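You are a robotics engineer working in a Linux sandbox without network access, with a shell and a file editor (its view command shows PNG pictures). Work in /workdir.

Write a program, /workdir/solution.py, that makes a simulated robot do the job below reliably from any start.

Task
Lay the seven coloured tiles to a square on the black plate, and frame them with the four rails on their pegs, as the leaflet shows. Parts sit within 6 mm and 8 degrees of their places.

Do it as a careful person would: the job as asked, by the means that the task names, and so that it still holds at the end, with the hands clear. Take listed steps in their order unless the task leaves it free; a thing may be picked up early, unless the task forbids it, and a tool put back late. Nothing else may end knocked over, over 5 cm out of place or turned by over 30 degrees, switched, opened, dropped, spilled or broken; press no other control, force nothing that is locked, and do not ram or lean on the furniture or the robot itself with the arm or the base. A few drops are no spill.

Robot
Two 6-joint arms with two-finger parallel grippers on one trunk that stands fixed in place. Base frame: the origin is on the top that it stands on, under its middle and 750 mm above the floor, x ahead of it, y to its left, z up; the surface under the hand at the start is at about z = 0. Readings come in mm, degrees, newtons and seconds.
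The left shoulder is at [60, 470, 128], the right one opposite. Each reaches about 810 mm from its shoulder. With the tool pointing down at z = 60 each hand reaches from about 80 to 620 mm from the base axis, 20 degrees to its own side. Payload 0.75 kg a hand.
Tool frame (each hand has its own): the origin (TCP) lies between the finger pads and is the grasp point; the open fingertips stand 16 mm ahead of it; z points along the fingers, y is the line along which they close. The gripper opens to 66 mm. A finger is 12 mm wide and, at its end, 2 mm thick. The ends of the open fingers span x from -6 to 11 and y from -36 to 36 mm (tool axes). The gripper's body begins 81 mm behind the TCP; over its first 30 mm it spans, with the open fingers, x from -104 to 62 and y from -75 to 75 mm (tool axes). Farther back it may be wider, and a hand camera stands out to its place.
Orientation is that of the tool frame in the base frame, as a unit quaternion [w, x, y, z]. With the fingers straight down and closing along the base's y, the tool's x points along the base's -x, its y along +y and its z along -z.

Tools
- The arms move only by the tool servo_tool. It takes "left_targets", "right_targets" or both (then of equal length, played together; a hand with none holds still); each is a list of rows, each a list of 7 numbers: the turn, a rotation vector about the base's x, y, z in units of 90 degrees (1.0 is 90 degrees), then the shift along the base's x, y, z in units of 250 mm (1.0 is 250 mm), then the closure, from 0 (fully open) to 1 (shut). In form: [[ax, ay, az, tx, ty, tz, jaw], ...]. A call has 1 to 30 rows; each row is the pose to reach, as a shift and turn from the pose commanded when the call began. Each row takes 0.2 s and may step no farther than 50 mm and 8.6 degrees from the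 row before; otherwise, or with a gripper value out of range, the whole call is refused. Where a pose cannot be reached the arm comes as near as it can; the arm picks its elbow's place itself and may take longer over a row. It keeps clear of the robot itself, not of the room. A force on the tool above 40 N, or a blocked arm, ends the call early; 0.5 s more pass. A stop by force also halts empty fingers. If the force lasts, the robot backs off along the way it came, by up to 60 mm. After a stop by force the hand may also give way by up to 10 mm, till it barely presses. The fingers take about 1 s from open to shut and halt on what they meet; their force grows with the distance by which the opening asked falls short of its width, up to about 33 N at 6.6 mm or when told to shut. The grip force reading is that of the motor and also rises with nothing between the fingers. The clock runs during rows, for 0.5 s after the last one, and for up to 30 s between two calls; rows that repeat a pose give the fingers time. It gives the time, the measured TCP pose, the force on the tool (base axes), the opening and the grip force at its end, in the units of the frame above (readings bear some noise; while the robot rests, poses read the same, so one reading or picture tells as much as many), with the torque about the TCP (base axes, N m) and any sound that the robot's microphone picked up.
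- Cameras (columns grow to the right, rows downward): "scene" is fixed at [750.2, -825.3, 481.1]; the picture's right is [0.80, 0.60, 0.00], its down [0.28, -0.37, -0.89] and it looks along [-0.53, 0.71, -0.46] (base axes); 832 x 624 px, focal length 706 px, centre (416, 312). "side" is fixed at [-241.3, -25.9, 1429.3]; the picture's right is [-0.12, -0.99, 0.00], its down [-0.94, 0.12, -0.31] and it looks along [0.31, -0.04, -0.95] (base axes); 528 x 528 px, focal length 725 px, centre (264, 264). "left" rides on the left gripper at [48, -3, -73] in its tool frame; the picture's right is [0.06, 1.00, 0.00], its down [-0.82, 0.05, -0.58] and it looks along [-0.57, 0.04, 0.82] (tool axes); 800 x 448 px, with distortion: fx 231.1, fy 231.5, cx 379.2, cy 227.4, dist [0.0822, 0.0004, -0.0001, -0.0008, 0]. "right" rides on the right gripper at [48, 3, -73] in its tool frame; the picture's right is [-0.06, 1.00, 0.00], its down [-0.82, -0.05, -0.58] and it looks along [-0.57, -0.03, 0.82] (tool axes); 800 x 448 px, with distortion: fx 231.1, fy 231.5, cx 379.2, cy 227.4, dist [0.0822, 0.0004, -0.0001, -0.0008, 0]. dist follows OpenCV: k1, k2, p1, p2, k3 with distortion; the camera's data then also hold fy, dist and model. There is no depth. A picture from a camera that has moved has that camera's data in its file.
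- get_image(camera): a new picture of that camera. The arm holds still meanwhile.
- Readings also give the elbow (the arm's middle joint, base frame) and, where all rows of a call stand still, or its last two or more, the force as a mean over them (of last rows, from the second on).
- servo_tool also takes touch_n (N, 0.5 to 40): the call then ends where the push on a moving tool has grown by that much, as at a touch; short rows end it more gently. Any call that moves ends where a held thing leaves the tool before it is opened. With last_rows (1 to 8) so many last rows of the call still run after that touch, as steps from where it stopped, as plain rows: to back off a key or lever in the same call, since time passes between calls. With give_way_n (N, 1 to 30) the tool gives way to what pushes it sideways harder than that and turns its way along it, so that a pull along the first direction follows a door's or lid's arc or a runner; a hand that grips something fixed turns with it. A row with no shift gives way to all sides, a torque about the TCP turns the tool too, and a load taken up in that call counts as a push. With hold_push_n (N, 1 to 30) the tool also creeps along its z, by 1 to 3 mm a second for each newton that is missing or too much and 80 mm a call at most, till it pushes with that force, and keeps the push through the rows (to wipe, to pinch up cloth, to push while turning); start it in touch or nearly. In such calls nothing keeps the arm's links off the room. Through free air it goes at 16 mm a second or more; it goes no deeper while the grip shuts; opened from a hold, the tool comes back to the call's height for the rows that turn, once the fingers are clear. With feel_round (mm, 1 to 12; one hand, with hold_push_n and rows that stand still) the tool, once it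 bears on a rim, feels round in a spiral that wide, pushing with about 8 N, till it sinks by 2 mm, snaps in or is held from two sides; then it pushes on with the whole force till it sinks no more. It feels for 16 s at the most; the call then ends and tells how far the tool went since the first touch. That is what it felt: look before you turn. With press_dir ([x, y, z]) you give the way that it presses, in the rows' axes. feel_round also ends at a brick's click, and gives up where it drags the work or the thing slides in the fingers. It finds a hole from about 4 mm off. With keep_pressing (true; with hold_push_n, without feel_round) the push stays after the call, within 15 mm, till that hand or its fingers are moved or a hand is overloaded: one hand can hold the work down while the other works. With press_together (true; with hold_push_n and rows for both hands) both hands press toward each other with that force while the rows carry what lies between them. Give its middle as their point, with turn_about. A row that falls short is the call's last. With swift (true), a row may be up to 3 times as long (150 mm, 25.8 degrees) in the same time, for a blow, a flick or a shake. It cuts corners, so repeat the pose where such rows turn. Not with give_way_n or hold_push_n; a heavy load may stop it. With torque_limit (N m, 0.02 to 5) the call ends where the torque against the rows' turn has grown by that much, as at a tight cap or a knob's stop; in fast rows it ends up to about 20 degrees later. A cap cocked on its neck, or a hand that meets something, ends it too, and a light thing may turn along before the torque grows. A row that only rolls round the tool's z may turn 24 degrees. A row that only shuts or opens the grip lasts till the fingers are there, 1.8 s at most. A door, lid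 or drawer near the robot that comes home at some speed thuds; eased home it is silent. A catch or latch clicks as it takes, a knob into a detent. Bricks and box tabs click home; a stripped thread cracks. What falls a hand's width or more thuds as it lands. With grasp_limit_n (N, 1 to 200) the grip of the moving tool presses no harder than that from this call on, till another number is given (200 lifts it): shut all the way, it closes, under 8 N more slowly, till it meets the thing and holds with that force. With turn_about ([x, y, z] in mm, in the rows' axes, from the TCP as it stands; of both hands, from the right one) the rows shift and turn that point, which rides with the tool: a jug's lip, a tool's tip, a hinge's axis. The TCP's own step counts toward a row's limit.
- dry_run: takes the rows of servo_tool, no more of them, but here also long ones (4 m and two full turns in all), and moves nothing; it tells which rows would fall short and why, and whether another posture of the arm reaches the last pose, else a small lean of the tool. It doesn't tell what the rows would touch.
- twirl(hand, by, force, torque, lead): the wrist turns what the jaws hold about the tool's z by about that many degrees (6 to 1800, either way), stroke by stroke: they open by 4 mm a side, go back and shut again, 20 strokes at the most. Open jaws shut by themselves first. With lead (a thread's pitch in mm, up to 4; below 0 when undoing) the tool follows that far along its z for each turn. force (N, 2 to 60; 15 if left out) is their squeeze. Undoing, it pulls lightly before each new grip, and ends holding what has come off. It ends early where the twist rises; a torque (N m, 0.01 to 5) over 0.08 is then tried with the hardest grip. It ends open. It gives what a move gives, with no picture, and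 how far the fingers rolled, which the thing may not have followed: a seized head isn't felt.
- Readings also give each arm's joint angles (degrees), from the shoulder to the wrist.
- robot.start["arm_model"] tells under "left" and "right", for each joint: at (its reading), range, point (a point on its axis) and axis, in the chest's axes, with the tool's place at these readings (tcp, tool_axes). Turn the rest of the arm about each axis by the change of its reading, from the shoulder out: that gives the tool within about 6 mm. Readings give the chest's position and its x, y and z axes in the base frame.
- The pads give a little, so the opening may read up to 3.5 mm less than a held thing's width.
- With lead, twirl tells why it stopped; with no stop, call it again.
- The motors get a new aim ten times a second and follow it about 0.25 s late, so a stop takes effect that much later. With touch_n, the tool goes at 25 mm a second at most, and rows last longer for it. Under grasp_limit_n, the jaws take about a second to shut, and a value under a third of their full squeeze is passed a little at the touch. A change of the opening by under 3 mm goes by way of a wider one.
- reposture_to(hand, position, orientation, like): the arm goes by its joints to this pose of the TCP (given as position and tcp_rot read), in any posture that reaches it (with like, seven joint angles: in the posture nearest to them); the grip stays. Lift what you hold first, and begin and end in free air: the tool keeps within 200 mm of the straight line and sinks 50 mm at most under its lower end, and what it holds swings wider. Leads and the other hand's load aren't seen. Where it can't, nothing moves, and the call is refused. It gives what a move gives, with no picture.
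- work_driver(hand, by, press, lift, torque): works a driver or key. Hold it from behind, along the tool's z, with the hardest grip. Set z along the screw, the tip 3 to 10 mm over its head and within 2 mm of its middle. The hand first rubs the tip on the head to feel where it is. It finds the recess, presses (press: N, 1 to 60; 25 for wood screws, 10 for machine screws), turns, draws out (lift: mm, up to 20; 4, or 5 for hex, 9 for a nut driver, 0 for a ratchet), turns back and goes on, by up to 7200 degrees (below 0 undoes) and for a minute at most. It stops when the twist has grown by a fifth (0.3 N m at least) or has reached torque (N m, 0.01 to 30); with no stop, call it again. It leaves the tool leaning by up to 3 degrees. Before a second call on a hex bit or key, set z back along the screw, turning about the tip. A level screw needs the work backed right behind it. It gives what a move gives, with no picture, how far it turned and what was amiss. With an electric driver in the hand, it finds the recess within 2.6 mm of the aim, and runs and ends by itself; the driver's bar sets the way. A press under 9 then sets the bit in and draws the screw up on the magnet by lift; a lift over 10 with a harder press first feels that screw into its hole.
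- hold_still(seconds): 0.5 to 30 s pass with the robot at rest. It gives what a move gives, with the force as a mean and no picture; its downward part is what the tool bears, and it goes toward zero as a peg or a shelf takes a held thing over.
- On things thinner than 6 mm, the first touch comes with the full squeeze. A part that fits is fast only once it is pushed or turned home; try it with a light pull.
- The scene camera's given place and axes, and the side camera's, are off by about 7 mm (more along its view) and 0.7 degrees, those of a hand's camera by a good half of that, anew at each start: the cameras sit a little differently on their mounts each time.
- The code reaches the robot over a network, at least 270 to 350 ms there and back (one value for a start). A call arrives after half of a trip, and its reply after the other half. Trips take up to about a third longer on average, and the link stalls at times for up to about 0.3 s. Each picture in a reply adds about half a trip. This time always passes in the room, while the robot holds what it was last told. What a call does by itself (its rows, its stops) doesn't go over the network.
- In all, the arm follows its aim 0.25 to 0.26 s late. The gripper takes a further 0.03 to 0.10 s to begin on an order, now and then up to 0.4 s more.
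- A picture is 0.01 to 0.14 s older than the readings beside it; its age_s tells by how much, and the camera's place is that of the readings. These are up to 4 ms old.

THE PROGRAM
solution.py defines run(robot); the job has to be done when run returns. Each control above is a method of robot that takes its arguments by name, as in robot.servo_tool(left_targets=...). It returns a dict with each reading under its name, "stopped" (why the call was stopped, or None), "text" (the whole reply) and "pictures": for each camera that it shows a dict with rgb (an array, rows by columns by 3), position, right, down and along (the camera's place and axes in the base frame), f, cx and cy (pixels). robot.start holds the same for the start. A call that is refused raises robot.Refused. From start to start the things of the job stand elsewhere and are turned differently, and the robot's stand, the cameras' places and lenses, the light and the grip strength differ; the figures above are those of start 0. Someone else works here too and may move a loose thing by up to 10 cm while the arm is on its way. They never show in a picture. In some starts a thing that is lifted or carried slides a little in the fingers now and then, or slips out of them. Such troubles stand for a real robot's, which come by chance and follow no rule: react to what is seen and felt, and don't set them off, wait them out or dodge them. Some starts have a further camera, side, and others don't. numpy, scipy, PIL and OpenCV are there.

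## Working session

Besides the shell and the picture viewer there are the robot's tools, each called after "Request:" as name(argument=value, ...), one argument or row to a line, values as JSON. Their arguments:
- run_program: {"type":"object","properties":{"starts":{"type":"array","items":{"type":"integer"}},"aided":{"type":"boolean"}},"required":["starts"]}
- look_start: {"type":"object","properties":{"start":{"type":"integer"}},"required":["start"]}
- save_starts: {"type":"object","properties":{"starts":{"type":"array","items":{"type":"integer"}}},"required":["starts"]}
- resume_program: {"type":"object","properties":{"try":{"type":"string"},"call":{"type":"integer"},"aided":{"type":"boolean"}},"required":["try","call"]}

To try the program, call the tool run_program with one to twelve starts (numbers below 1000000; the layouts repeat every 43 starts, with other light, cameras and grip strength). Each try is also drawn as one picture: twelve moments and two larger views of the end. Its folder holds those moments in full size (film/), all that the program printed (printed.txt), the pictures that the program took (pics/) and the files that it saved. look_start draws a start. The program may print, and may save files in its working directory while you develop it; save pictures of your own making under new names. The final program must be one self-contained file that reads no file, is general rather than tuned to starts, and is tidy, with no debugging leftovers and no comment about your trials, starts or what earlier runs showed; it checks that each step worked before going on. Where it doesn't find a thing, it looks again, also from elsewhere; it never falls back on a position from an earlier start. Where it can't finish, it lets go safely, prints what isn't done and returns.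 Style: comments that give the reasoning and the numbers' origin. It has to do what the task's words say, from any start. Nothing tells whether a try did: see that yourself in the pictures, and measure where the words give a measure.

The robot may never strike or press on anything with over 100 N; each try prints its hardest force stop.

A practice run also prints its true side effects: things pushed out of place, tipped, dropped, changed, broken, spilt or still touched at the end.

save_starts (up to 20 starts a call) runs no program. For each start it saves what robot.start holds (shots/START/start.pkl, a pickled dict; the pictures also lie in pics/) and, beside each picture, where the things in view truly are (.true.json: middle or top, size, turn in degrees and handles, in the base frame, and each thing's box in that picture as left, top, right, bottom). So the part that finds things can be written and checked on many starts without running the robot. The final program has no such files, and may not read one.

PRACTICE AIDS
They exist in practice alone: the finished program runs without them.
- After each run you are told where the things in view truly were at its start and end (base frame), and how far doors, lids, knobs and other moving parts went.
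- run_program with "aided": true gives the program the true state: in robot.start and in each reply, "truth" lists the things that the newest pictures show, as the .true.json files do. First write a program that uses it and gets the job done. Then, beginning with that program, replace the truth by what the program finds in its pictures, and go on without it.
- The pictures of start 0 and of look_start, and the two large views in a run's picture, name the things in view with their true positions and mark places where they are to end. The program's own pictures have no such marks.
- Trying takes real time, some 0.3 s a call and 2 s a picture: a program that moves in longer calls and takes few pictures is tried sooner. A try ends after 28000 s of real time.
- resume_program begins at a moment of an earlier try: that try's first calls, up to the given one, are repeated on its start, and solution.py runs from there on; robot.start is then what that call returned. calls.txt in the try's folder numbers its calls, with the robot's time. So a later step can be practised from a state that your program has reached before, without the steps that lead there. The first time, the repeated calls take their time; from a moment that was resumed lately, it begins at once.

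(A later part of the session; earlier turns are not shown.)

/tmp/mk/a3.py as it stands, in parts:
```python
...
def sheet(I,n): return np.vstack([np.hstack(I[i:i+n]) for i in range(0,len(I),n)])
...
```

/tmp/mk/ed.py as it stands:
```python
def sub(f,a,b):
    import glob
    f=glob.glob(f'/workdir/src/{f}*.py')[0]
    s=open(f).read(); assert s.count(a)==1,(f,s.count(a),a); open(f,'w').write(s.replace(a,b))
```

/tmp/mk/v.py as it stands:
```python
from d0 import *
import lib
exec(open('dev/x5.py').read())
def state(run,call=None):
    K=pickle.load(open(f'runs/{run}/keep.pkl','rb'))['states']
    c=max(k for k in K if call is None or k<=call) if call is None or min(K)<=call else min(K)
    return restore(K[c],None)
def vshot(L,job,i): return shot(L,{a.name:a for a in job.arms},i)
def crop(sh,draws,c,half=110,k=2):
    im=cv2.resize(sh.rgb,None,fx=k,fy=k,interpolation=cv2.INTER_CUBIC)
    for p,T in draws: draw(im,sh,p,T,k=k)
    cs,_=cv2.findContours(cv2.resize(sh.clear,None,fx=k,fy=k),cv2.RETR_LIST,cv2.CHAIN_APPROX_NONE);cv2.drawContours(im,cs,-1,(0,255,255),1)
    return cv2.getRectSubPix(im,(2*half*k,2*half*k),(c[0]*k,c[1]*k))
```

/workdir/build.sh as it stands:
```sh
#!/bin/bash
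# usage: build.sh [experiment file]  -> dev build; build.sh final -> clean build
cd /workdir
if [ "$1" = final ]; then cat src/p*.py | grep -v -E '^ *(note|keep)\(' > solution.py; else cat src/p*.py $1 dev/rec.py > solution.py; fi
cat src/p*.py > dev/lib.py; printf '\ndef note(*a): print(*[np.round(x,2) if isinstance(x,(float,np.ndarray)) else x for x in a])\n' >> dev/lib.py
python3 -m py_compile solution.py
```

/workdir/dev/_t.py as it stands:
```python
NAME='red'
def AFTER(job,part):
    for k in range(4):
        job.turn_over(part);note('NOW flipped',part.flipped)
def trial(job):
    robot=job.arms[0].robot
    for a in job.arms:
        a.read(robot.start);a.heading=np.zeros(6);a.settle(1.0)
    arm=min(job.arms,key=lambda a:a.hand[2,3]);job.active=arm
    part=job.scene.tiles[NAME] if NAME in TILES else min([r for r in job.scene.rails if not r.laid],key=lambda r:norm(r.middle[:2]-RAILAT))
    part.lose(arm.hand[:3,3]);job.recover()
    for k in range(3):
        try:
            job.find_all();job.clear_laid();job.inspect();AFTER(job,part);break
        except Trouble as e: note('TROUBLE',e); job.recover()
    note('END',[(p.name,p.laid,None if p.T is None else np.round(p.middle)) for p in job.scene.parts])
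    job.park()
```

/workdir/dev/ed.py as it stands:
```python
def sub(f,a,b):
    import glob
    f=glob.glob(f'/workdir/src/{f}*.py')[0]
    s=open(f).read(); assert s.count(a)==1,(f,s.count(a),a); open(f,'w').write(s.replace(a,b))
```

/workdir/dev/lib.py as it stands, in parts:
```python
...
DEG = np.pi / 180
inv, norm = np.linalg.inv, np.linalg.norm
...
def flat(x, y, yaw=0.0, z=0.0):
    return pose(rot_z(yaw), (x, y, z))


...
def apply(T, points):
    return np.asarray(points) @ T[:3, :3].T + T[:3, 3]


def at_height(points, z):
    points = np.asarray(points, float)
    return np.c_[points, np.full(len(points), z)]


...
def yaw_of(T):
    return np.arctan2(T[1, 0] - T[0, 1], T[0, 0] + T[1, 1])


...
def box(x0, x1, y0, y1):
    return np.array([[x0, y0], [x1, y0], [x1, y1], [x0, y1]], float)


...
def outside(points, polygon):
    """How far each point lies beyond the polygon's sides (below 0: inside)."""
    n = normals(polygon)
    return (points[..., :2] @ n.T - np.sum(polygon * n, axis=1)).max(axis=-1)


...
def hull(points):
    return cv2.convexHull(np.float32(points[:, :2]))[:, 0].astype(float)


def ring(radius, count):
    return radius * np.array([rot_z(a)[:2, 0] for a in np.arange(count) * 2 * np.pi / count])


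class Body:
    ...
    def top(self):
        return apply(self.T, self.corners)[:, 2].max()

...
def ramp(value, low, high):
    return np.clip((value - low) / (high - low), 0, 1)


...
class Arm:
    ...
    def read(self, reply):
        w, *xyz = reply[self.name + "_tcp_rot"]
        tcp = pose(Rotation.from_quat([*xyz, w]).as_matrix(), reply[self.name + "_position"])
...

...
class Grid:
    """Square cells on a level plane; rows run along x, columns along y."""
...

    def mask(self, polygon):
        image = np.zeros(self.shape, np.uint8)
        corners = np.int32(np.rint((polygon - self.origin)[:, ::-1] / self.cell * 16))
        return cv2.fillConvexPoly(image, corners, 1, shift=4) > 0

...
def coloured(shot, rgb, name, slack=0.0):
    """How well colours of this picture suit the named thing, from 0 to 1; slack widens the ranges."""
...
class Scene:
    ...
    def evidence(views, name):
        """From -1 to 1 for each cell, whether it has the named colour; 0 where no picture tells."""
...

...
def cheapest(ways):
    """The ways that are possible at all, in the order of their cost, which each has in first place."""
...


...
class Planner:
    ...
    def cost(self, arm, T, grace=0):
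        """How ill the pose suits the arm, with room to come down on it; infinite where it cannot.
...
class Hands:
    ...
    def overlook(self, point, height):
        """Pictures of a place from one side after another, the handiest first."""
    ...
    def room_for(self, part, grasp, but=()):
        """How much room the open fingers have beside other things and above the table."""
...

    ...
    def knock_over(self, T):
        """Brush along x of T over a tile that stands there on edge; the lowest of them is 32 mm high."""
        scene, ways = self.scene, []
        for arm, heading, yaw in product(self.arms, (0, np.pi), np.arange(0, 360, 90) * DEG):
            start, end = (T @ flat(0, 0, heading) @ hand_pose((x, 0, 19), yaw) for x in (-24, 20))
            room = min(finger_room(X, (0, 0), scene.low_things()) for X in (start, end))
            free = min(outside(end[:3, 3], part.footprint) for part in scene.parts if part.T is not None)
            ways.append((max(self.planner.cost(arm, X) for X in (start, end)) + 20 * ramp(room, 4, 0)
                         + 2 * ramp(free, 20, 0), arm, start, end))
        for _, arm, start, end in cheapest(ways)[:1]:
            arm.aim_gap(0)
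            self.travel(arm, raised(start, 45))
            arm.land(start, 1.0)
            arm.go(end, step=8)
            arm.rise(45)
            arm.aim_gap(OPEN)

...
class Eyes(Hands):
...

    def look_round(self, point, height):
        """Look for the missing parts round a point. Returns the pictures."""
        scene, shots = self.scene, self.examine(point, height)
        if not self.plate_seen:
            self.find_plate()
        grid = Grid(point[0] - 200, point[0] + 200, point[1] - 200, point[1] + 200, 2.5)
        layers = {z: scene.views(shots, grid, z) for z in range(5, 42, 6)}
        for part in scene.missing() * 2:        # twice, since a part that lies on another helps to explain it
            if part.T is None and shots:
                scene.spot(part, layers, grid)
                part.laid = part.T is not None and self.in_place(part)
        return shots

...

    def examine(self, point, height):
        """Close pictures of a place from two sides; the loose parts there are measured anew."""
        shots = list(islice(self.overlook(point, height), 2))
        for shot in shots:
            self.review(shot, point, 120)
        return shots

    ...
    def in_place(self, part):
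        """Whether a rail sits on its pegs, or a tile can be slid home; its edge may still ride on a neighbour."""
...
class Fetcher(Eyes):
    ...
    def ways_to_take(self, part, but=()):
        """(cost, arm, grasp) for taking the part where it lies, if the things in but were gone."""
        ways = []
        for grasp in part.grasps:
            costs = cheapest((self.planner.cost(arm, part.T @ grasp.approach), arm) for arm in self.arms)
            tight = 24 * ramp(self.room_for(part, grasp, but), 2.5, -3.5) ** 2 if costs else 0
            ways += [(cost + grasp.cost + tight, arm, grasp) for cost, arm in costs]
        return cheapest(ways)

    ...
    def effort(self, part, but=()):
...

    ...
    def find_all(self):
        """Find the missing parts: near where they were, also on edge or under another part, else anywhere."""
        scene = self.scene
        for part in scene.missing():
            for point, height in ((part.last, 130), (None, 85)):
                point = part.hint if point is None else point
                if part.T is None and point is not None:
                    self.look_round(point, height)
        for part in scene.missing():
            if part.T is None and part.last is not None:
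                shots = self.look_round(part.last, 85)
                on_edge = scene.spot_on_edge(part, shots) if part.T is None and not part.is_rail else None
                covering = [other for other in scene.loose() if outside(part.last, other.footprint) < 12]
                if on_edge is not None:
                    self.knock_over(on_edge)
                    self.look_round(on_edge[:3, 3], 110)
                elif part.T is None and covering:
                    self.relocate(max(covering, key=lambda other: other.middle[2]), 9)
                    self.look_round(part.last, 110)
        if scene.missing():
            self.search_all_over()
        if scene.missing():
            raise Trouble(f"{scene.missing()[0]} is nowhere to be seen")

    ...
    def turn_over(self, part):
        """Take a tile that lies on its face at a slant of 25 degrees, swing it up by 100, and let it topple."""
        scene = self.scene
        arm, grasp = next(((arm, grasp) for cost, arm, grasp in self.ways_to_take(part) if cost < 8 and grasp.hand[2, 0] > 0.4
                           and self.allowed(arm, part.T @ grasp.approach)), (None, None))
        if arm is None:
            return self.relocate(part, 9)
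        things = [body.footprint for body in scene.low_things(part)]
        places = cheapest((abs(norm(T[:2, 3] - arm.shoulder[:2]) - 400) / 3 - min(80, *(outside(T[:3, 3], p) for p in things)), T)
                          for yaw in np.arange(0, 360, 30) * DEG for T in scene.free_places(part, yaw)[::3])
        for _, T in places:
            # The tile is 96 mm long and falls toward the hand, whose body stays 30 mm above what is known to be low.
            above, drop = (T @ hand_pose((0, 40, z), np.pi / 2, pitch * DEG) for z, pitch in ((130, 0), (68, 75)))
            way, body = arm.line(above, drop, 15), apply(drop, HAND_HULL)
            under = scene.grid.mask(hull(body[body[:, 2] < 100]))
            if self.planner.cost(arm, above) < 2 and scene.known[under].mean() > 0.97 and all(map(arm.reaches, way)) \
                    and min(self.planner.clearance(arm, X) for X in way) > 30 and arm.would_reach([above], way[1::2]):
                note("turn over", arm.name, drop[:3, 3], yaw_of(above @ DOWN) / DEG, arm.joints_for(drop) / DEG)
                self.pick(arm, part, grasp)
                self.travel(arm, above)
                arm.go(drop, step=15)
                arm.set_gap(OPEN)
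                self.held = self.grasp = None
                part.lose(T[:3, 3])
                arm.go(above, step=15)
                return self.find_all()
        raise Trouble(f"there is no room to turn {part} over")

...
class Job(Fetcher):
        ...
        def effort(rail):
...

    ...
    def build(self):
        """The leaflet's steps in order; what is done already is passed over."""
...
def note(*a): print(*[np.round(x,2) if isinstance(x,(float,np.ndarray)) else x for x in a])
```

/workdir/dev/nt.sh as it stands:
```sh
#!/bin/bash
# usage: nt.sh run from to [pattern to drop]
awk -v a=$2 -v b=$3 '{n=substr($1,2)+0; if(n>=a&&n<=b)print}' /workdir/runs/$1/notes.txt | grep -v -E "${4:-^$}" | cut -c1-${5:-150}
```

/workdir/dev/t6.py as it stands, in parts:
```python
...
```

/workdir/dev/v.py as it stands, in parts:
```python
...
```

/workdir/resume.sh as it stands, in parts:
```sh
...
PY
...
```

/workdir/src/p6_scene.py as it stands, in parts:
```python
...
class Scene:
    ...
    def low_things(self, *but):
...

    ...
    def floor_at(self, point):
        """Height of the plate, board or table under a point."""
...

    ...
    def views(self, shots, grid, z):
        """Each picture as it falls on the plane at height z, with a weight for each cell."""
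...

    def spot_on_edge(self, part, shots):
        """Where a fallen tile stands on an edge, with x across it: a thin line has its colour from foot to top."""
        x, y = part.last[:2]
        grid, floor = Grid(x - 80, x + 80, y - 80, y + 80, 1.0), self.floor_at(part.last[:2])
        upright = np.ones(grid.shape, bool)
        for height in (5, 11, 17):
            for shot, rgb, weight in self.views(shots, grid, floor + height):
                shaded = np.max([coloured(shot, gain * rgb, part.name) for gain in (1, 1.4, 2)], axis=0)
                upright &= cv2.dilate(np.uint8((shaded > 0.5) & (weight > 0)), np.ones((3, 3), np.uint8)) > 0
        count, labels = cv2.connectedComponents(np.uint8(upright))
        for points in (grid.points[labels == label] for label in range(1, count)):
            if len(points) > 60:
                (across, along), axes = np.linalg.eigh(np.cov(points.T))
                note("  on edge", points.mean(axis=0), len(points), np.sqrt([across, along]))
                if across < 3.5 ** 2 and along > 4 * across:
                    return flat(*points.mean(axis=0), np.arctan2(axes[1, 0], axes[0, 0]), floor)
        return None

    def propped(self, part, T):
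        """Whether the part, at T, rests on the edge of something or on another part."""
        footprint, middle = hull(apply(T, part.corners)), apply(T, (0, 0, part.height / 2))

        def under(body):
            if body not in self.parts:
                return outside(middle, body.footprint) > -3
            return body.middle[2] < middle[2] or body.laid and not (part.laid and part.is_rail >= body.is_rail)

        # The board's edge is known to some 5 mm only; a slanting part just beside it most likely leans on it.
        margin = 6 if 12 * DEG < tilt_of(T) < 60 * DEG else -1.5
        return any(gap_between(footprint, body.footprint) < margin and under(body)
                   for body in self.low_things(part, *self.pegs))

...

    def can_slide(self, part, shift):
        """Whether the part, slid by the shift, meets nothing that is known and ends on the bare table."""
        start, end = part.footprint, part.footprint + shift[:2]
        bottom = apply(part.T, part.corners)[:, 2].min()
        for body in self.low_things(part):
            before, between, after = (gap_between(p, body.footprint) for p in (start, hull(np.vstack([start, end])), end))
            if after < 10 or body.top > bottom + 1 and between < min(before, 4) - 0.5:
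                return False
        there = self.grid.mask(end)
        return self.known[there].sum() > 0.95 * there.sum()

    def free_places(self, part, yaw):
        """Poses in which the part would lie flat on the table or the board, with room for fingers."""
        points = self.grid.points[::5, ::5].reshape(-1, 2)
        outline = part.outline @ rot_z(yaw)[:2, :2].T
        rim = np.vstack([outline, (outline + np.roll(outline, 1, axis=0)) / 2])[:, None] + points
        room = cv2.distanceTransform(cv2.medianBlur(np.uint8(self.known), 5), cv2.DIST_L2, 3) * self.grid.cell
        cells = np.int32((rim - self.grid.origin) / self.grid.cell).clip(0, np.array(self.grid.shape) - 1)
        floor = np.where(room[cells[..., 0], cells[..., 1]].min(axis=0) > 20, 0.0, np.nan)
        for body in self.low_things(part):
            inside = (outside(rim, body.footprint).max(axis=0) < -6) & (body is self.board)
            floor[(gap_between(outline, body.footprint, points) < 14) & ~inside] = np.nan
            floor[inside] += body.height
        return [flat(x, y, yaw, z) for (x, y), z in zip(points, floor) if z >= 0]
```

```bash
cd /workdir && dev/nt.sh 032_start152 0 400 "  laid|plate|rehearse|measure (pink|blue|yellow|rail|green|purple|orange)|inspected (pink|blue|rail)" 150 | head -90; tail -5 runs/032_start152/printed.txt
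```

```text
[3] move right [262.7   11.15 130.  ] 0.0 1 miss [-1.61 -0.31  5.21] None
[5] move right [277.7   -3.85 130.  ] 90.0 1 miss [ 1.14  1.5  -0.16] None
[6]   measure red [300.37  15.89  17.27] 2.18 tilt 4.79 0.84 0.39 [0.44 0.77 0.78 0.44]
[6] spot red 0.63 17 True 0.67 [300.18  15.8   19.76] 4.79
[6] relocate red left 1.03 0.0 to [190.   17.5   0. ] 0.0
[7] move right [ 270. -440.  210.] 45.0 1 miss [ 1.31 -0.76  1.07] None
[8] move left [300.23  15.83  74.07] -87.82 1 miss [ 1.04  1.6  -2.28] None
[9]   measure red [299.82  15.25  19.18] 1.93 tilt 0.6 0.83 0.34 [0.43 0.76 0.76 0.76 0.77 0.43]
[11]   measure red [300.05  15.31  19.17] 1.97 tilt 0.77 0.8 0.31 [0.28 0.74 0.74 0.74 0.27]
[14]   land [-0.12  0.26 -0.03] force [ 0.   2.2 -2.1]
[16]   closed 30.2 31.6
[18]   held red [-0.07 -0.57 -0.01 -0.11  0.06  0.3 ] 0.94 0.94 gap 30.2
[19] move left [190.07  18.06  46.81] -90.3 1 miss [-3.96 -0.17 -1.15] None
[20]   held red [ 0.1  -1.21 -0.79 -0.18  0.03  0.23] 0.92 0.92 gap 30.2
[22]   set down [-1.17  0.22  0.93]
[23]   release 5.0 tips [-133.75   -9.05    4.11]
[24]   released 41.2 tips [-133.88   -9.04    4.21]
[26] move left [307.34  28.6  105.  ] 0.0 1 miss [-1.42 -0.12 -1.79] None
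[29] move left [337.34  28.6  105.  ] 180.0 1 miss [-0.98 -0.81  0.98] None
[30]   inspected yellow [-1.02  1.67  0.97 -0.05] 0.04 False
[30]   inspected orange [-0.69  0.66  0.84 -1.98] 0.01 False
[33] turn over left [160.    45.36  68.  ] -60.0 [ -90.97   14.82  142.69  142.55   54.61 -164.81]
[34] move left [188.68  20.74  57.71] -90.22 1 miss [ 0.87 -0.65 -0.08] None
[35]   measure red [188.4   18.73  -0.68] -0.22 tilt 0.01 1.0 0.24 [1.]
[37]   measure red [188.5   18.84  -0.62] -0.16 tilt 0.02 0.93 0.2 [0.93]
[41]   land [-0.64 -0.73  2.45] force [-1.5  6.  -1.7]
[45]   land [-0.52  0.63  0.52] force [  3.3 -10.4   1.1]
[47]   closed 30.1 31.6
[49]   held red [ 0.11 -0.64 -0.82  0.1  -0.05  0.43] 1.0 1.0 gap 30.1
[50] move left [160.    45.36 130.  ] -60.0 1 miss [-1.62  0.79 -1.16] None
[54] move left [200.  80. 130.] 180.0 2 miss [0.42 0.41 0.07] None
[56] move left [140. 140. 130.] -90.0 2 miss [ 0.81 -0.51 -0.81] None
[57]   measure red [146.87  92.76   1.15] 14.96 tilt 0.04 0.76 0.33 [0.76 0.62 0.76]
[57] spot red 0.93 5 False 0.71 [146.87  92.76   3.65] 0.04
[57] NOW flipped False
[59] turn over left [474.64 362.5   68.  ] 30.0 [ -42.45   21.97  127.45   96.74   66.67 -147.2 ]
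[60] move left [146.09  95.66  58.86] -75.03 1 miss [-1.54  0.05  0.94] None
[61]   measure red [147.38  92.84  -0.48] 15.32 tilt 0.0 0.95 0.25 [0.95]
[63]   measure red [147.73  92.83  -0.45] 15.3 tilt 0.01 0.78 0.24 [0.78 0.51 0.77]
[65]   land [ 0.37 -0.09  0.53] force [ 0.1 -0.1 -1.1]
[67]   closed 30.1 31.6
[69]   held red [ 0.14  0.24 -1.03 -0.21 -0.06  0.38] 0.77 0.77 gap 30.1
[70] move left [474.64 362.5  130.  ] 30.0 1 miss [-1.68  1.16 -1.44] None
[74] move left [425.  342.5 130. ] 0.0 1 miss [-1.31 -0.5  -0.16] None
[76] move left [440.  327.5 130. ] 90.0 1 miss [ 0.14 -0.35  0.99] None
[77]   measure red [441.24 333.09   1.51] 134.31 tilt 0.03 0.95 0.26 [0.95]
[77] spot red 0.92 5 True 0.67 [441.24 333.09   4.01] 0.03
[77] NOW flipped True
[78] turn over left [480.  342.5  68. ] -0.0 [ -31.78   14.94  142.42  141.59   54.68 -164.42]
[79] move left [439.09 331.    59.23] 44.3 1 miss [ 1.32  0.19 -0.47] None
[80]   measure red [441.92 333.56  -0.05] 134.43 tilt 0.0 1.0 0.24 [1.]
[82]   measure red [442.19 333.67   0.34] 134.47 tilt 0.01 1.0 0.19 [1.]
[84]   land [ 0.07 -0.05  1.04] force [-2.8  0.3  1. ]
[86]   closed 30.1 31.6
[88]   held red [ 0.01  0.44 -1.05  0.03 -0.    0.15] 1.0 1.0 gap 30.1
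[89] move left [480.  342.5 130. ] -0.0 1 miss [-0.62 -0.02 -0.57] None
[93] move left [425.  342.5 130. ] 0.0 1 miss [ 0.46 -1.03  0.63] None
[95] move left [440.  327.5 130. ] 90.0 1 miss [-0.47  0.58 -0.6 ] None
[96]   measure red [406.61 429.98   0.19] 14.75 tilt 0.01 0.18 0.85 [ 0.17 -0.06 -0.08  0.18]
[96]   measure red [406.61 429.98   0.19] 14.75 tilt 0.01 0.18 0.85 [ 0.17 -0.06 -0.08  0.18]
[97] move left [392.5 430.   85. ] 0.0 1 miss [-1.17  1.36 -0.01] None
[99] move left [407.5 415.   85. ] 90.0 1 miss [ 0.13 -1.53  0.67] None
[100]   measure red [476.53 387.07  -0.27] 7.62 tilt 0.02 0.31 0.57 [0.31 0.19 0.31]
[100]   measure red [476.53 387.07  -0.27] 7.62 tilt 0.02 0.31 0.57 [0.31 0.19 0.31]
[101] move left [425.  342.5  85. ] 0.0 1 miss [ 1.24  0.3  -0.32] None
[103] move left [440.  327.5  85. ] 90.0 1 miss [-0.01 -0.73 -0.48] None
[104]   measure red [407.72 428.18   0.29] 12.29 tilt 0.01 0.14 0.85 [ 0.12 -0.11 -0.14  0.14]
[104]   measure red [407.72 428.18   0.29] 12.29 tilt 0.01 0.14 0.85 [ 0.12 -0.11 -0.14  0.14]
[104]   on edge [408.12 416.75] 309 [3.13 8.47]
[106] move left [405.82 440.63  64.  ] -84.49 1 miss [-0.31  0.87  0.09] None
[110] move left [393.12 416.75 110.  ] 0.0 1 miss [ -5.85 -12.12  -9.57] None
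[113] move left [408.12 401.75 110.  ] 90.0 1 miss [ 0.68 -0.73 -0.26] None
[116] move left [290. 480. 205.] -90.0 1 miss [-2.19  0.09 -1.88] None
[118] move left [290. 360. 205.] -90.0 1 miss [ 2.32 -0.02  1.99] None
[120] move left [290. 240. 205.] -90.0 1 miss [-0.98  0.34 -0.06] None
[122] move left [290. 120. 205.] -90.0 1 miss [-0.21 -1.   -0.54] None
[124] move left [290.  100.  176.2] -90.0 1 miss [ 2.46  1.78 -0.82] None
[126] move left [270. 440. 210.] -45.0 1 miss [-1.26 -0.44  0.8 ] None
[127] move right [ 290. -480.  205.] 90.0 1 miss [ 1.24 -0.52  1.6 ] None
[129] move right [ 290. -360.  205.] 90.0 1 miss [-1.29 -0.78 -2.48] None
[131] move right [ 290. -240.  205.] 90.0 1 miss [-2.38  1.59 -1.3 ] None
[133] move right [ 290. -120.  205.] 90.0 1 miss [-1.44 -0.47 -0.85] None
[135] move right [ 290.  -100.   176.2] 90.0 1 miss [ 2.43 -0.71  1.72] None
[137] move right [ 270. -440.  210.] 45.0 1 miss [ 0.51  0.44 -0.2 ] None
[138] move left [457.5 387.5  85. ] 0.0 1 miss [-0.02  0.58 -0.74] None
[140] move left [472.5 372.5  85. ] 90.0 1 miss [-0.18 -0.65 -0.04] None
[142] move left [270. 440. 210.] -45.0 1 miss [-0.57  0.59 -1.1 ] None
[144] move right [ 292.5  -299.07  110.  ] -120.0 1 miss [0.5  2.02 0.8 ] None
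[147] move right [ 330.93 -442.5   110.  ] 150.0 1 miss [-1.43 -0.64 -1.63] None
[150] move right [ 355. -390.  110.] 0.0 1 miss [ 0.96 -1.29  0.54] None
```

```bash
cd /workdir && grep -n -i "stopped" runs/032_start152/calls.txt | cut -c1-200; grep -n "None$" -v runs/032_start152/notes.txt | grep -E "move|TROUBLE" | cut -c1-200; python3 - <<'E'
import sys;sys.path.insert(0,'dev')
from v import *
run='032_start152';L=log(run);job=state('030_start152',400)
for i,e in enumerate(L):
    if e[2].get('stopped'): print(i,e[2]['stopped'],e[2]['left_position'],e[2]['right_position'])
sheet([vshot(L,job,i).rgb for i in (94,98,100,111)],2,0.8)
E
```

```text
304:[253] TROUBLE the red tile is no longer where it was
351:[292] TROUBLE the left hand was stopped on its way down: stopped in row 8 (left hand): the force on the tool passed its limit at 47 N (the readings are from after the stop); the commanded pose is 
385:[310] TROUBLE the left hand was stopped on its way down: stopped in row 7 (left hand): the force on the tool passed its limit at 52 N (the readings are from after the stop); the commanded pose is 
292 stopped in row 8 (left hand): the force on the tool passed its limit at 47 N (the readings are from after the stop); the commanded pose is now the measured one [454.2, 390.1, 45.2] [271.1, -443.6, 224.7]
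310 stopped in row 7 (left hand): the force on the tool passed its limit at 52 N (the readings are from after the stop); the commanded pose is now the measured one [452.4, 394.6, 45.0] [271.1, -443.6, 224.7]Traceback (most recent call last):
  File "<stdin>", line 6, in <module>
  File "/workdir/dev/v.py", line 8, in vshot
    def vshot(L,job,i): return shot(L,{a.name:a for a in job.arms},i)
                               ~~~~^^^^^^^^^^^^^^^^^^^^^^^^^^^^^^^^^^
  File "/workdir/dev/d0.py", line 12, in shot
    e=L[i];a=arms[e[1]['camera']];p=pic(e)
                  ~~~~^^^^^^^^^^
KeyError: 'camera'
```

View /workdir/v/a.png

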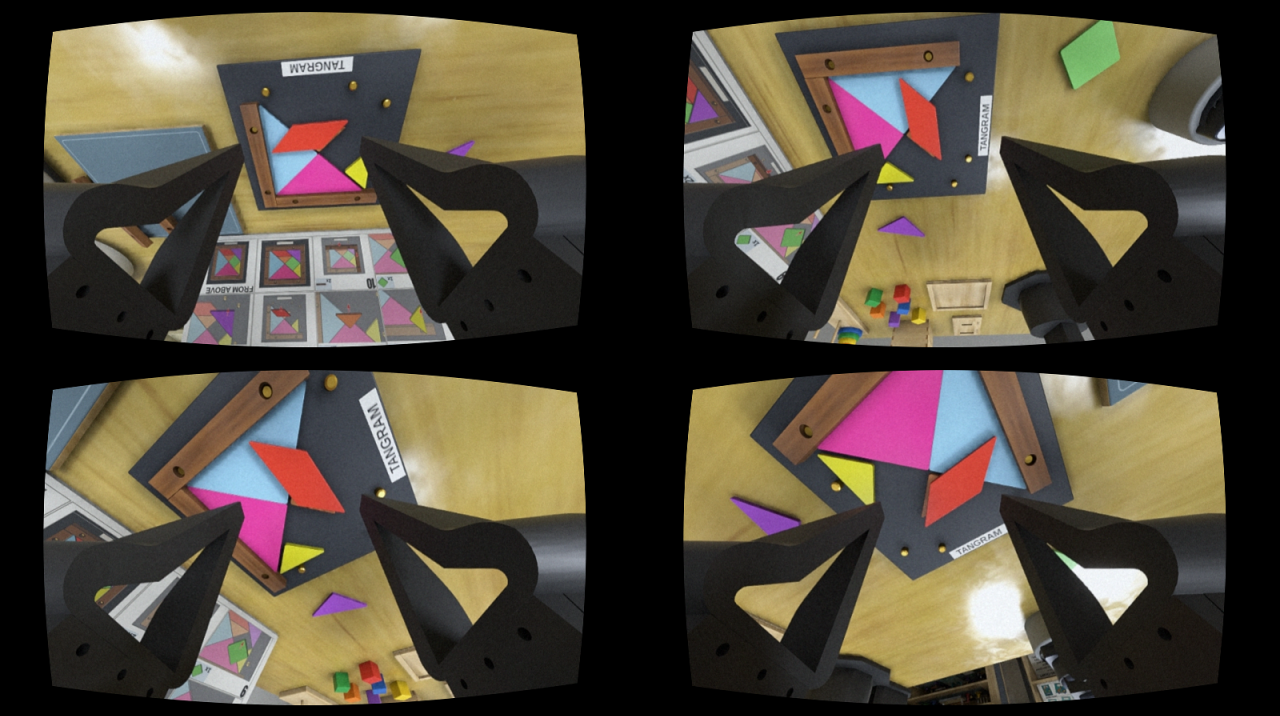

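```bash
cd /workdir && python3 - <<'E'
import sys;sys.path.insert(0,'dev')
from v import *
run='032_start152';L=log(run);job=state('030_start152',400)
sheet([vshot(L,job,i).rgb for i in (94,98,102,139)],2,0.8)
E
dev/nt.sh 032_start152 240 295 "  laid|plate|rehearse|measure (pink|blue|yellow|rail|green|purple|orange)|inspected|move" 150 | head -40
```

```text
[250]   measure red [423.14 404.88   0.25] 147.43 tilt 0.03 0.47 0.79 [0.47 0.15 0.15 0.46]
[250]   measure red [481.92 390.99   0.09] 4.64 tilt 0.01 0.51 1.7 [0.24 0.3  0.13 0.51]
[250] spot red 0.4 11 True 0.18 [481.92 390.99   2.59] 0.01
[250] NOW flipped True
[251] turn over left [447.5  270.36  68.  ] -60.0 [  -4.43   18.26  135.29 -115.83   59.7   156.91]
[253]   measure red [481.92 390.99   0.  ] 4.64 tilt 0.0 0.0 5.87 [ 0.   -0.26  0.  ]
[253] TROUBLE the red tile is no longer where it was
[267]   on edge [418.21 386.93] 741 [7.53 9.11]
[267]   on edge [463.1  400.88] 86 [ 0.8  15.12]
[276]   measure red [453.06 388.32   1.83] 13.65 tilt 0.05 0.85 0.25 [0.85 0.58 0.85]
[276] spot red 0.84 5 False 0.75 [453.06 388.32   4.33] 0.05
[284] turn over left [447.5  270.36  68.  ] -60.0 [  -4.43   18.26  135.29 -115.83   59.7   156.91]
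[288]   measure red [453.37 388.43   0.45] 13.86 tilt 0.0 0.92 0.25 [0.92 0.66 0.92]
[290]   measure red [453.51 388.38   0.37] 13.82 tilt 0.01 0.72 0.26 [0.72 0.46 0.72]
[292] TROUBLE the left hand was stopped on its way down: stopped in row 8 (left hand): the force on the tool passed its limit at 47 N (the readings ar
```

View /workdir/v/a.png

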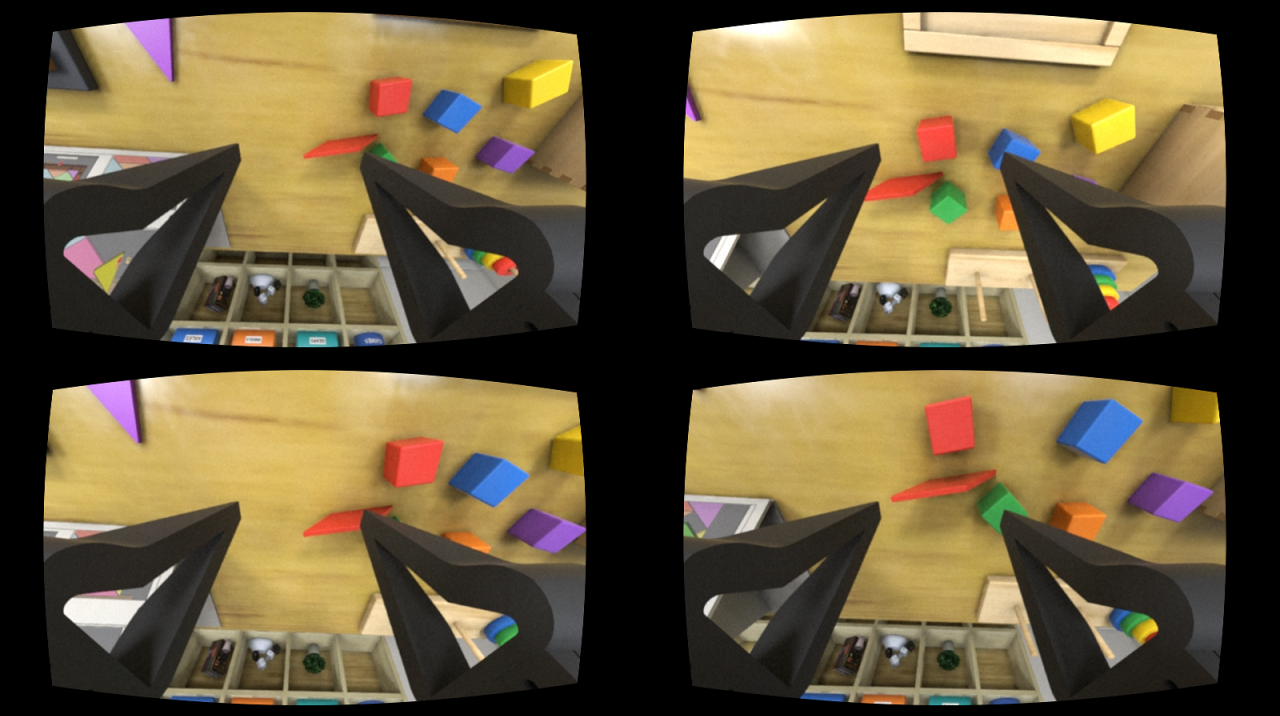

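```bash
cd /workdir && cat > /tmp/e.py <<'E'
import sys; sys.path.insert(0,'dev')
from ed import sub
s=open('src/p6_scene.py').read()
a=s.index('    def spot_on_edge(');b=s.index('    def propped(')
new='''    def spot_on_edge(self, part, shots):
        """Where a fallen tile stands on an edge, with x across it: a thin line has its colour from foot to top."""
        x, y = part.last[:2]
        grid, floor = Grid(x - 100, x + 100, y - 100, y + 100, 1.0), self.floor_at(part.last[:2])
        possible, shown = np.ones(grid.shape, bool), np.zeros(grid.shape, int)
        for height in (5, 11, 17):
            for shot, rgb, weight in self.views(shots, grid, floor + height):
                shaded = np.max([coloured(shot, gain * rgb, part.name) for gain in (1, 1.4, 2)], axis=0)
                there = cv2.dilate(np.uint8(shaded > 0.5), np.ones((3, 3), np.uint8)) > 0
                possible &= there | (weight == 0)
                shown += there & (weight > 0)
        count, labels = cv2.connectedComponents(np.uint8(possible & (shown >= 3)))
        for patch in (labels == label for label in range(1, count)):
            if np.sum(shown[patch] >= 6) > 100:
                (across, along), axes = np.linalg.eigh(np.cov(grid.points[patch].T))
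                note("  on edge", grid.points[patch].mean(axis=0), patch.sum(), np.sqrt([across, along]))
                if across < 3 ** 2 and along > 9 ** 2:      # a toy cube of the same colour is 7 mm each way
                    return flat(*grid.points[patch].mean(axis=0), np.arctan2(axes[1, 0], axes[0, 0]), floor)
        return None

'''
open('src/p6_scene.py','w').write(s[:a]+new+s[b:])
sub('p6','''        there = self.grid.mask(end)
        return self.known[there].sum() > 0.95 * there.sum()
''','''        return self.strange(end) < 0.05
''')
sub('p6','''    def can_slide(self, part, shift):''','''    def strange(self, points):
        """The share of the ground under these points' hull that may bear something unknown."""
        there = self.grid.mask(hull(points))
        return 1 - self.known[there].sum() / max(there.sum(), 1)

    def room(self, bodies=()):
        """For each cell, how far it is from anything unknown and from these bodies."""
        free = cv2.medianBlur(np.uint8(self.known), 5)
        for body in bodies:
            free[self.grid.mask(body.footprint)] = 0
        return cv2.distanceTransform(free, cv2.DIST_L2, 3) * self.grid.cell

    def can_slide(self, part, shift):''')
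sub('p6','''        room = cv2.distanceTransform(cv2.medianBlur(np.uint8(self.known), 5), cv2.DIST_L2, 3) * self.grid.cell
        cells = np.int32((rim - self.grid.origin) / self.grid.cell).clip(0, np.array(self.grid.shape) - 1)
        floor = np.where(room[cells[..., 0], cells[..., 1]].min(axis=0) > 20, 0.0, np.nan)
''','''        floor = np.where(self.room()[self.grid.index(rim)].min(axis=0) > 20, 0.0, np.nan)
''')
sub('p4','''    def mask(self, polygon):''','''    def index(self, points):
        cells = np.int32((points[..., :2] - self.origin) / self.cell).clip(0, np.array(self.shape) - 1)
        return cells[..., 0], cells[..., 1]

    def mask(self, polygon):''')
sub('pa','''        things = [body.footprint for body in scene.low_things(part)]
        places = cheapest((abs(norm(T[:2, 3] - arm.shoulder[:2]) - 400) / 3 - min(80, *(outside(T[:3, 3], p) for p in things)), T)
                          for yaw in np.arange(0, 360, 30) * DEG for T in scene.free_places(part, yaw)[::3])
''','''        room = scene.room(scene.low_things(part)).clip(0, 100)      # it may bounce by 50 mm
        places = cheapest((abs(norm(T[:2, 3] - arm.shoulder[:2]) - 400) / 5 - room[scene.grid.index(T[:3, 3])], T)
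                          for yaw in np.arange(0, 360, 30) * DEG for T in scene.free_places(part, yaw)[::3])
''')
sub('pa','''            under = scene.grid.mask(hull(body[body[:, 2] < 100]))
            if self.planner.cost(arm, above) < 2 and scene.known[under].mean() > 0.97 and all(map(arm.reaches, way)) \\
                    and''','''            if self.planner.cost(arm, above) < 2 and scene.strange(body[body[:, 2] < 100]) < 0.03 \\
                    and all(map(arm.reaches, way)) and''')
sub('pa','((130, 0), (68, 75))','((130, 0), (65, 75))')
sub('pa','''            tight = 24 * ramp(self.room_for(part, grasp, but), 2.5, -3.5) ** 2 if costs else 0
            ways += [(cost + grasp.cost + tight, arm, grasp) for cost, arm in costs]
''','''            if costs:
                fingers = apply(part.T @ grasp.approach, at_height(box(-12, 10, -1, 1) * (1, grasp.opening / 2 + 10), 0))
                tight = 24 * ramp(self.room_for(part, grasp, but), 2.5, -3.5) ** 2 + 20 * self.scene.strange(fingers)
                ways += [(cost + grasp.cost + tight, arm, grasp) for cost, arm in costs]
''')
sub('p8','''            ways.append((max(self.planner.cost(arm, X) for X in (start, end)) + 20 * ramp(room, 4, 0)
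                         + 2 * ramp(free, 20, 0), arm, start, end))''','''            strange = scene.strange(np.vstack([apply(X, at_height(ring(8, 4), 0)) for X in (start, end)]))
            ways.append((max(self.planner.cost(arm, X) for X in (start, end)) + 20 * ramp(room, 4, 0)
                         + 20 * strange + 2 * ramp(free, 20, 0), arm, start, end))''')
sub('p9','''    def look_round(self, point, height):
        """Look for the missing parts round a point. Returns the pictures."""
        scene, shots = self.scene, self.examine(point, height)''','''    def look_round(self, point, height, sides=2):
        """Look for the missing parts round a point. Returns the pictures."""
        scene, shots = self.scene, self.examine(point, height, sides)''')
sub('p9','''    def examine(self, point, height):
        """Close pictures of a place from two sides; the loose parts there are measured anew."""
        shots = list(islice(self.overlook(point, height), 2))''','''    def examine(self, point, height, sides=2):
        """Close pictures of a place from several sides; the loose parts there are measured anew."""
        shots = list(islice(self.overlook(point, height), sides))''')
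sub('pa','''shots = self.look_round(part.last, 85)''','''shots = self.look_round(part.last, 110, 4)''')
E
python3 /tmp/e.py; ./build.sh dev/x5.py; python3 - <<'E'
import sys;sys.path.insert(0,'dev')
from v import *
run='030_start131';L=log(run);job=state(run,400);sc=job.scene
p=sc.tiles['orange'];p.last=np.array([281.7,178.9,50])
for calls in ((408,411),(408,411,402,405)):
    T=sc.spot_on_edge(p,[vshot(L,job,i) for i in calls]);print(None if T is None else (T[:3,3],yaw_of(T)/DEG))
run='032_start152';L=log(run);job=state('030_start152',400);sc=job.scene
p=sc.tiles['red'];p.last=np.array([440,342.,0])
for calls in ((102,104),(94,96),(94,96,98,100)):
    T=sc.spot_on_edge(p,[vshot(L,job,i) for i in calls]);print(None if T is None else (T[:3,3],yaw_of(T)/DEG))
E
python3 - <<'E'
import sys;sys.path.insert(0,'/workdir/dev')
import os;os.chdir('/workdir')
from v import *
import time
lib.note=lambda *a:None
for run in sorted(glob.glob('runs/030_*')):
    job=state(run[5:],0);o=[];t=time.time()
    for p in job.scene.parts:
        if p.T is None: continue
        g=p.grasps[0];f=apply(p.T @ g.approach, at_height(box(-12, 10, -1, 1) * (1, g.opening / 2 + 10), 0))
        o.append(job.scene.strange(f))
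    t=time.time();job.effort(job.scene.rails[0]);print(run,np.array(o),time.time()-t)
E
```

```text
  on edge [266.56 184.56] 370 [ 2.29 13.77]
(array([266.56, 184.56,   0.  ]), np.float64(144.83688912654935))
  on edge [265.48 182.51] 306 [ 2.26 11.57]
(array([265.48, 182.51,   0.  ]), np.float64(144.65799943154093))
  on edge [407.51 426.66] 915 [8.45 9.02]
  on edge [467.27 391.44] 491 [ 2.37 17.98]
(array([467.27, 391.44,   0.  ]), np.float64(-167.01513587000852))
  on edge [407.39 427.07] 900 [8.29 9.02]
  on edge [467.06 390.2 ] 402 [ 1.9  17.37]
(array([467.06, 390.2 ,   0.  ]), np.float64(-166.77802366334316))
  on edge [407.77 427.01] 876 [8.2  8.81]
  on edge [466.96 390.65] 396 [ 1.91 17.1 ]
(array([466.96, 390.65,   0.  ]), np.float64(-166.75619277478359))
runs/030_start130 [0. 0. 0. 0. 0. 0. 0. 0. 0. 0. 0.] 0.7579984664916992
runs/030_start131 [0. 0. 0. 0. 0. 0. 0. 0. 0. 0.] 0.8021042346954346
runs/030_start132 [0. 0. 0. 0. 0. 0. 0. 0. 0. 0. 0.] 0.7916867733001709
runs/030_start134 [0. 0. 0. 0. 0. 0. 0. 0. 0. 0. 0.] 0.7540428638458252
runs/030_start136 [0. 0. 0. 0. 0. 0. 0. 0. 0. 0. 0.] 0.8025636672973633
runs/030_start142 [0. 0. 0. 0. 0. 0. 0. 0. 0. 0. 0.] 0.5383830070495605
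runs/030_start147 [0. 0. 0. 0. 0. 0. 0. 0. 0. 0. 0.] 0.8389747142791748
runs/030_start148 [0.   0.   0.   0.   0.   0.   0.02 0.   0.   0.  ] 0.6693663597106934
runs/030_start150 [0.   0.   0.   0.   0.   0.   0.   0.   0.   0.03 0.  ] 0.8389012813568115
runs/030_start152 [0. 0. 0. 0. 0. 0. 0. 0. 0.] 0.2649836540222168
runs/030_start153 [0. 0. 0. 0. 0. 0. 0. 0. 0. 0. 0.] 1.0300848484039307
runs/030_start163 [0. 0. 0. 0. 0. 0. 0. 0. 0. 0.] 0.47799062728881836
```

```bash
cd /workdir && cat > /tmp/e.py <<'E'
import sys; sys.path.insert(0,'dev')
from ed import sub
sub('p6','''        self.known |= self.evidence(low, "table") > 0.2
''','')
sub('p6','''        for body in self.low_things():
            self.known |= cv2.dilate(np.uint8(self.grid.mask(body.footprint)), np.ones((11, 11), np.uint8)) > 0
''','''        self.chart(low, 12)

    def chart(self, views, margin):
        """Take as known what shows the bare table, and the things found with a margin for their shadows."""
        self.known |= self.evidence(views, "table") > 0.2
        for body in self.low_things():
            self.known |= outside(self.grid.points, body.footprint) < margin
''')
sub('p9','''                part.laid = part.T is not None and self.in_place(part)
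        return shots
''','''                part.laid = part.T is not None and self.in_place(part)
        scene.chart(scene.views(shots, scene.grid, 4), 4)
        return shots
''')
sub('p9','''        scene, shots = self.scene, self.examine(point, height, sides)
        if not self.plate_seen:
''','''        scene, shots = self.scene, self.examine(point, height, sides)
        if not shots:
            return shots
        if not self.plate_seen:
''')
sub('p9','''            if part.T is None and shots:
''','''            if part.T is None:
''')
E
python3 /tmp/e.py; grep -n "def outside" -A8 src/p1_geometry.py; dev/nt.sh 030_start136 681 727 "  laid|plate|rehearse|inspected|held" 150 | grep -E "fetch|relocate|measure rail" | head -5
```

```text
115:def outside(points, polygon):
116-    """How far each point lies beyond the polygon's sides (below 0: inside)."""
117-    n = normals(polygon)
118-    return (points[..., :2] @ n.T - np.sum(polygon * n, axis=1)).max(axis=-1)
119-
120-
121-def gap_between(a, b, shifts=np.zeros(2)):
122-    """Gap between two convex polygons (below 0: overlap), for each shift of the first."""
123-    n = np.vstack([-normals(a), normals(b)])
[681]   measure rail [396.66  82.89  14.62] 90.16 tilt 0.01 0.91 0.17 [0.66 0.93 0.93 0.94]
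[681]   measure rail [332.59   0.16  14.35] 0.25 tilt 0.02 0.93 0.24 [0.63 0.93 0.93 0.96]
[681] relocate rail right 1.0 1.0 to [190.   42.5   0. ] -90.0
[685]   measure rail [ 530.2  -240.75    0.64] 78.55 tilt 0.03 1.0 0.18 [ 0.7   0.51 -0.06  0.47  1.    1.  ]
[687]   measure rail [ 530.2  -240.61    0.51] 78.56 tilt 0.03 1.0 0.15 [0.7  0.52 0.19 0.5  1.   1.  ]
```

```bash
cd /workdir && cat > /tmp/e.py <<'E'
import sys; sys.path.insert(0,'dev')
from ed import sub
sub('p6','''        for body in self.low_things():
            self.known |= outside(self.grid.points, body.footprint) < margin
''','''        brush = np.ones((2 * round(margin / self.grid.cell) + 1,) * 2, np.uint8)
        for body in self.low_things():
            self.known |= cv2.dilate(np.uint8(self.grid.mask(body.footprint)), brush) > 0
''')
E
python3 /tmp/e.py; (cat <<'E'
NAME='rail';RAILAT=(530,-240)
def AFTER(job,part):
    job.build()
E
cat dev/t6.py) > dev/_t.py; ./resume.sh 030_start136 681 dev/_t.py 727
```

```text
kept at [68, 120, 149, 176, 222, 251, 279, 313, 331, 346, 370, 385, 430, 459, 495, 523, 538, 681]
```

Request:
resume_program(
  try="030_start136",
  call=727,
)

```text
start 136: the program ran to its end; ended at 1879 s after 124 calls; force stops 0; side effects: none; picture: runs/033_start136/film.png
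truly, at the start (base frame, mm): frame rail middle [315.0, -160.0, 16.0], turned -90.0 degrees; frame rail middle [365.0, -160.0, 16.0], turned -90.0 degrees; frame rail middle [535.0, -242.0, 6.0], turned 78.0 degrees; frame rail middle [454.0, -196.0, 16.0], turned -107.0 degrees; large triangle tile middle [141.0, 334.0, 3.0], turned 59.0 degrees; large triangle tile middle [378.0, 362.0, 3.0], turned -120.0 degrees; small triangle tile middle [136.0, 86.0, 3.0], turned -23.0 degrees; small triangle tile middle [603.0, 335.0, 3.0], turned -15.0 degrees; parallelogram tile middle [181.0, -198.0, 3.0], turned 17.0 degrees; medium triangle tile middle [322.0, 238.0, 3.0], turned -82.0 degrees; square tile middle [222.0, 222.0, 3.0], turned -3.0 degrees; frame plate middle [330.0, 75.0, 11.0], turned -90.0 degrees; rail board middle [390.0, -160.0, 5.0], turned -90.0 degrees; tangram leaflet middle [595.0, 60.0, 133.0], turned -90.0 degrees; colour reader middle [300.0, -375.0, 14.0], turned -90.0 degrees; colour reader switch middle [335.0, -417.0, 33.0], turned to -12.0 degrees (shut -12.0, open 12.0)
truly, at the end (base frame, mm): frame rail middle [404.0, 83.0, 20.0], turned -90.0 degrees; frame rail middle [340.0, 1.0, 20.0], turned 180.0 degrees; frame rail middle [322.0, 148.0, 20.0], turned 180.0 degrees; frame rail middle [257.0, 66.0, 20.0], turned 90.0 degrees; large triangle tile middle [391.0, 70.0, 17.0], turned -141.0 degrees; large triangle tile middle [328.0, 14.0, 17.0], turned 129.0 degrees; small triangle tile middle [364.0, 134.0, 17.0], turned -141.0 degrees; small triangle tile middle [301.0, 75.0, 17.0], turned -142.0 degrees; parallelogram tile middle [283.0, 57.0, 17.0], turned -7.0 degrees; medium triangle tile middle [287.0, 120.0, 17.0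], turned 128.0 degrees; square tile middle [331.0, 104.0, 17.0], turned 45.0 degrees; read button middle [266.0, -417.0, 34.0], slid to -0.0 (shut 0.0, open 3.0); colour reader switch middle [335.0, -417.0, 33.0], turned to -12.0 degrees (shut -12.0, open 12.0); colour reader middle [300.0, -375.0, 14.0], turned -90.0 degrees; timer start button middle [230.0, -539.0, 28.0], slid to -0.0 (shut 0.0, open 3.0); tangram tray middle [275.0, 525.0, 5.0], turned -90.0 degrees
truly, parts that move: colour reader switch turns from -12 (shut) to 12 (open) degrees: -12 at the start, -12 to -12 on the way, -12 at the end; read button slides from 0 (shut) to 3 (open) mm: -0 at the start, -0 to -0 on the way, -0 at the end; timer start button slides from 0 (shut) to 3 (open) mm: -0 at the start, -0 to -0 on the way, -0 at the end; timer reset button slides from 0 (shut) to 3 (open) mm: -0 at the start, -0 to -0 on the way, -0 at the end; turntable plate turns from 0 (shut) to 360 (open) degrees: -0 at the start, -0 to -0 on the way, -0 at the end; turntable switch turns from -12 (shut) to 12 (open) degrees: -12 at the start, -12 to -12 on the way, -12 at the end
```

```bash
cd /workdir && dev/nt.sh 033_start136 0 400 "  laid|plate|rehearse|measure (pink|blue|yellow|red|green|purple|orange)|inspected|move|held|land" 150 | head -60; tail -5 runs/033_start136/printed.txt
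```

```text
[7]   measure rail [336.52 -22.15  20.14] 0.21 tilt 37.41 0.48 2.46 [0.05 0.33 0.34 0.24 0.13 0.1 ]
[7]   measure rail [307.21 129.79  22.67] 6.32 tilt 2.54 0.78 0.2 [0.09 0.72 0.54 0.38 0.5  0.7  0.7  0.09]
[7] spot rail 0.66 35 False 0.61 [306.95 129.74  28.67] 2.54
[7] relocate rail left 0.0 0.0 to [315. 205.   0.] 180.0
[9]   measure rail [307.06 129.35  20.89] 6.61 tilt 1.47 0.97 0.23 [0.46 0.89 0.35 0.47 0.52 0.91 0.89 0.49]
[11]   measure rail [307.03 129.75  21.11] 6.6 tilt 1.76 0.98 0.18 [0.33 0.92 0.37 0.56 0.51 0.92 0.92 0.33]
[15]   closed 16.8 18.0
[22]   set down [0.53 0.89 1.39]
[23]   release 5.0 tips [ -6.85 132.73   8.35]
[24]   released 27.6 tips [ -6.75 132.64   8.45]
[30]   measure rail [396.06  81.44  14.72] 90.15 tilt 0.01 0.94 0.15 [0.94 0.91]
[30]   measure rail [331.81  -1.1   14.33] 0.16 tilt 0.01 0.93 0.23 [0.93 0.96]
[36]   measure rail [396.19  81.28  14.8 ] 90.15 tilt 0.03 0.98 0.15 [0.98 1.01]
[36]   measure rail [332.09  -1.35  14.17] 0.15 tilt 0.03 0.93 0.24 [0.95 0.96]
[36] overhang [0.32, 0.89, -2.56, -0.83]
[36] KEPT
[36] fetch rail left 0.0 0.0
[39]   measure rail [315.62 205.66   0.58] 179.59 tilt 0.07 0.93 0.18 [0.93]
[41]   measure rail [315.91 205.98   0.68] 179.64 tilt 0.11 0.89 0.17 [0.89 0.74 0.26 0.31 0.29 0.88]
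[46]   closed 16.8 18.0
[55]   entry [0. 0.] [-0.5   0.5   1.94] [-3.3  4.3  0.3]
[56]   seat 3.0 [ 1.96 -0.18  2.55] [0.9 0.  4.2]
[57]   seat -2.0 [ 2.07 -0.22  2.15] [ 0.   1.9 13.9]
[61]   entry [0. 0.] [-0.03 -1.23  1.83] [ 1.9 -2.5  3.6]
[62]   seat 3.0 [ 1.44 -1.45  6.42] [-1.6  1.5 10.3]
[68]   entry [0. 0.] [-1.02 -0.94  1.78] [-1.5  1.4 -0.6]
[69]   seat 3.0 [ 0.13 -1.98  9.37] [-3.7  2.5 16.3]
[73]   entry [0.9 0. ] [ 0.79 -1.59  2.52] [-3.3  3.9  0.6]
[78]   entry [0.  0.9] [-0.88 -0.72  0.45] [ 1.8 -1.8 -0.9]
[79]   seat 3.0 [-0.22 -0.77  2.25] [ 0.3 -2.3  4. ]
[80]   seat -2.0 [-0.41 -1.    1.35] [-0.9  0.7 15.3]
[81]   seated [-0.37 -0.18  1.11 -0.06] 0.51
[82]   release 4.0 tips [-9.19 73.02 22.71]
[83]   released 25.9 tips [-8.72 73.39 22.83]
[89]   measure rail [396.7   82.72  14.76] 90.17 tilt 0.06 0.96 0.16 [0.96 0.99]
[89]   measure rail [332.64   0.07  14.21] 0.17 tilt 0.01 0.94 0.22 [0.94 0.97]
[89]   measure rail [313.72 147.44  14.12] -179.91 tilt 0.07 0.85 0.23 [0.85 0.88 0.62 0.85]
[89] KEPT
[89] overhang [0.08, 0.9, -2.73, -0.69]
[89] KEPT
[89] fetch rail right 3.79 0.0
[93]   measure rail [ 448.56 -195.77   10.49] 73.62 tilt 0.03 0.98 0.18 [0.98]
[95]   measure rail [ 448.46 -195.73   10.82] 73.67 tilt 0.06 0.98 0.14 [0.98]
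[101]   closed 16.8 18.0
[110]   entry [0. 0.] [ 0.14 -0.11  0.95] [1.  1.8 0.3]
[111]   seat 3.0 [ 0.35 -0.26  0.95] [ -3.7 -12.2   3. ]
[112]   seat -2.0 [0.34 0.35 0.65] [ 0.5  3.9 13.3]
[113]   seated [0.09 0.21 0.21 0.08] 0.23
[114]   release 4.0 tips [-73.08 -10.2   22.63]
[115]   released 25.9 tips [-72.76 -10.1   21.02]
[121]   measure rail [396.51  81.45  14.48] 90.23 tilt 0.01 0.9 0.19 [0.85 0.93 0.7  0.85]
[121]   measure rail [332.54  -0.87  14.5 ] 0.03 tilt 0.13 0.95 0.15 [0.93 0.98]
[121]   measure rail [313.57 145.93  14.73] 179.91 tilt 0.01 0.95 0.38 [0.95 0.98]
[121]   measure rail [249.51  63.59  14.58] -89.84 tilt 0.05 0.89 0.24 [0.9  0.92 0.58 0.89]
[123] KEPT
[123] END [('pink', True, array([366.,  71.,  17.])), ('blue', True, array([324.,  28.,  17.])), ('yellow', True, array([356., 123.,  16.])), ('orange
[124] real 309.81 cpu 19.07
```

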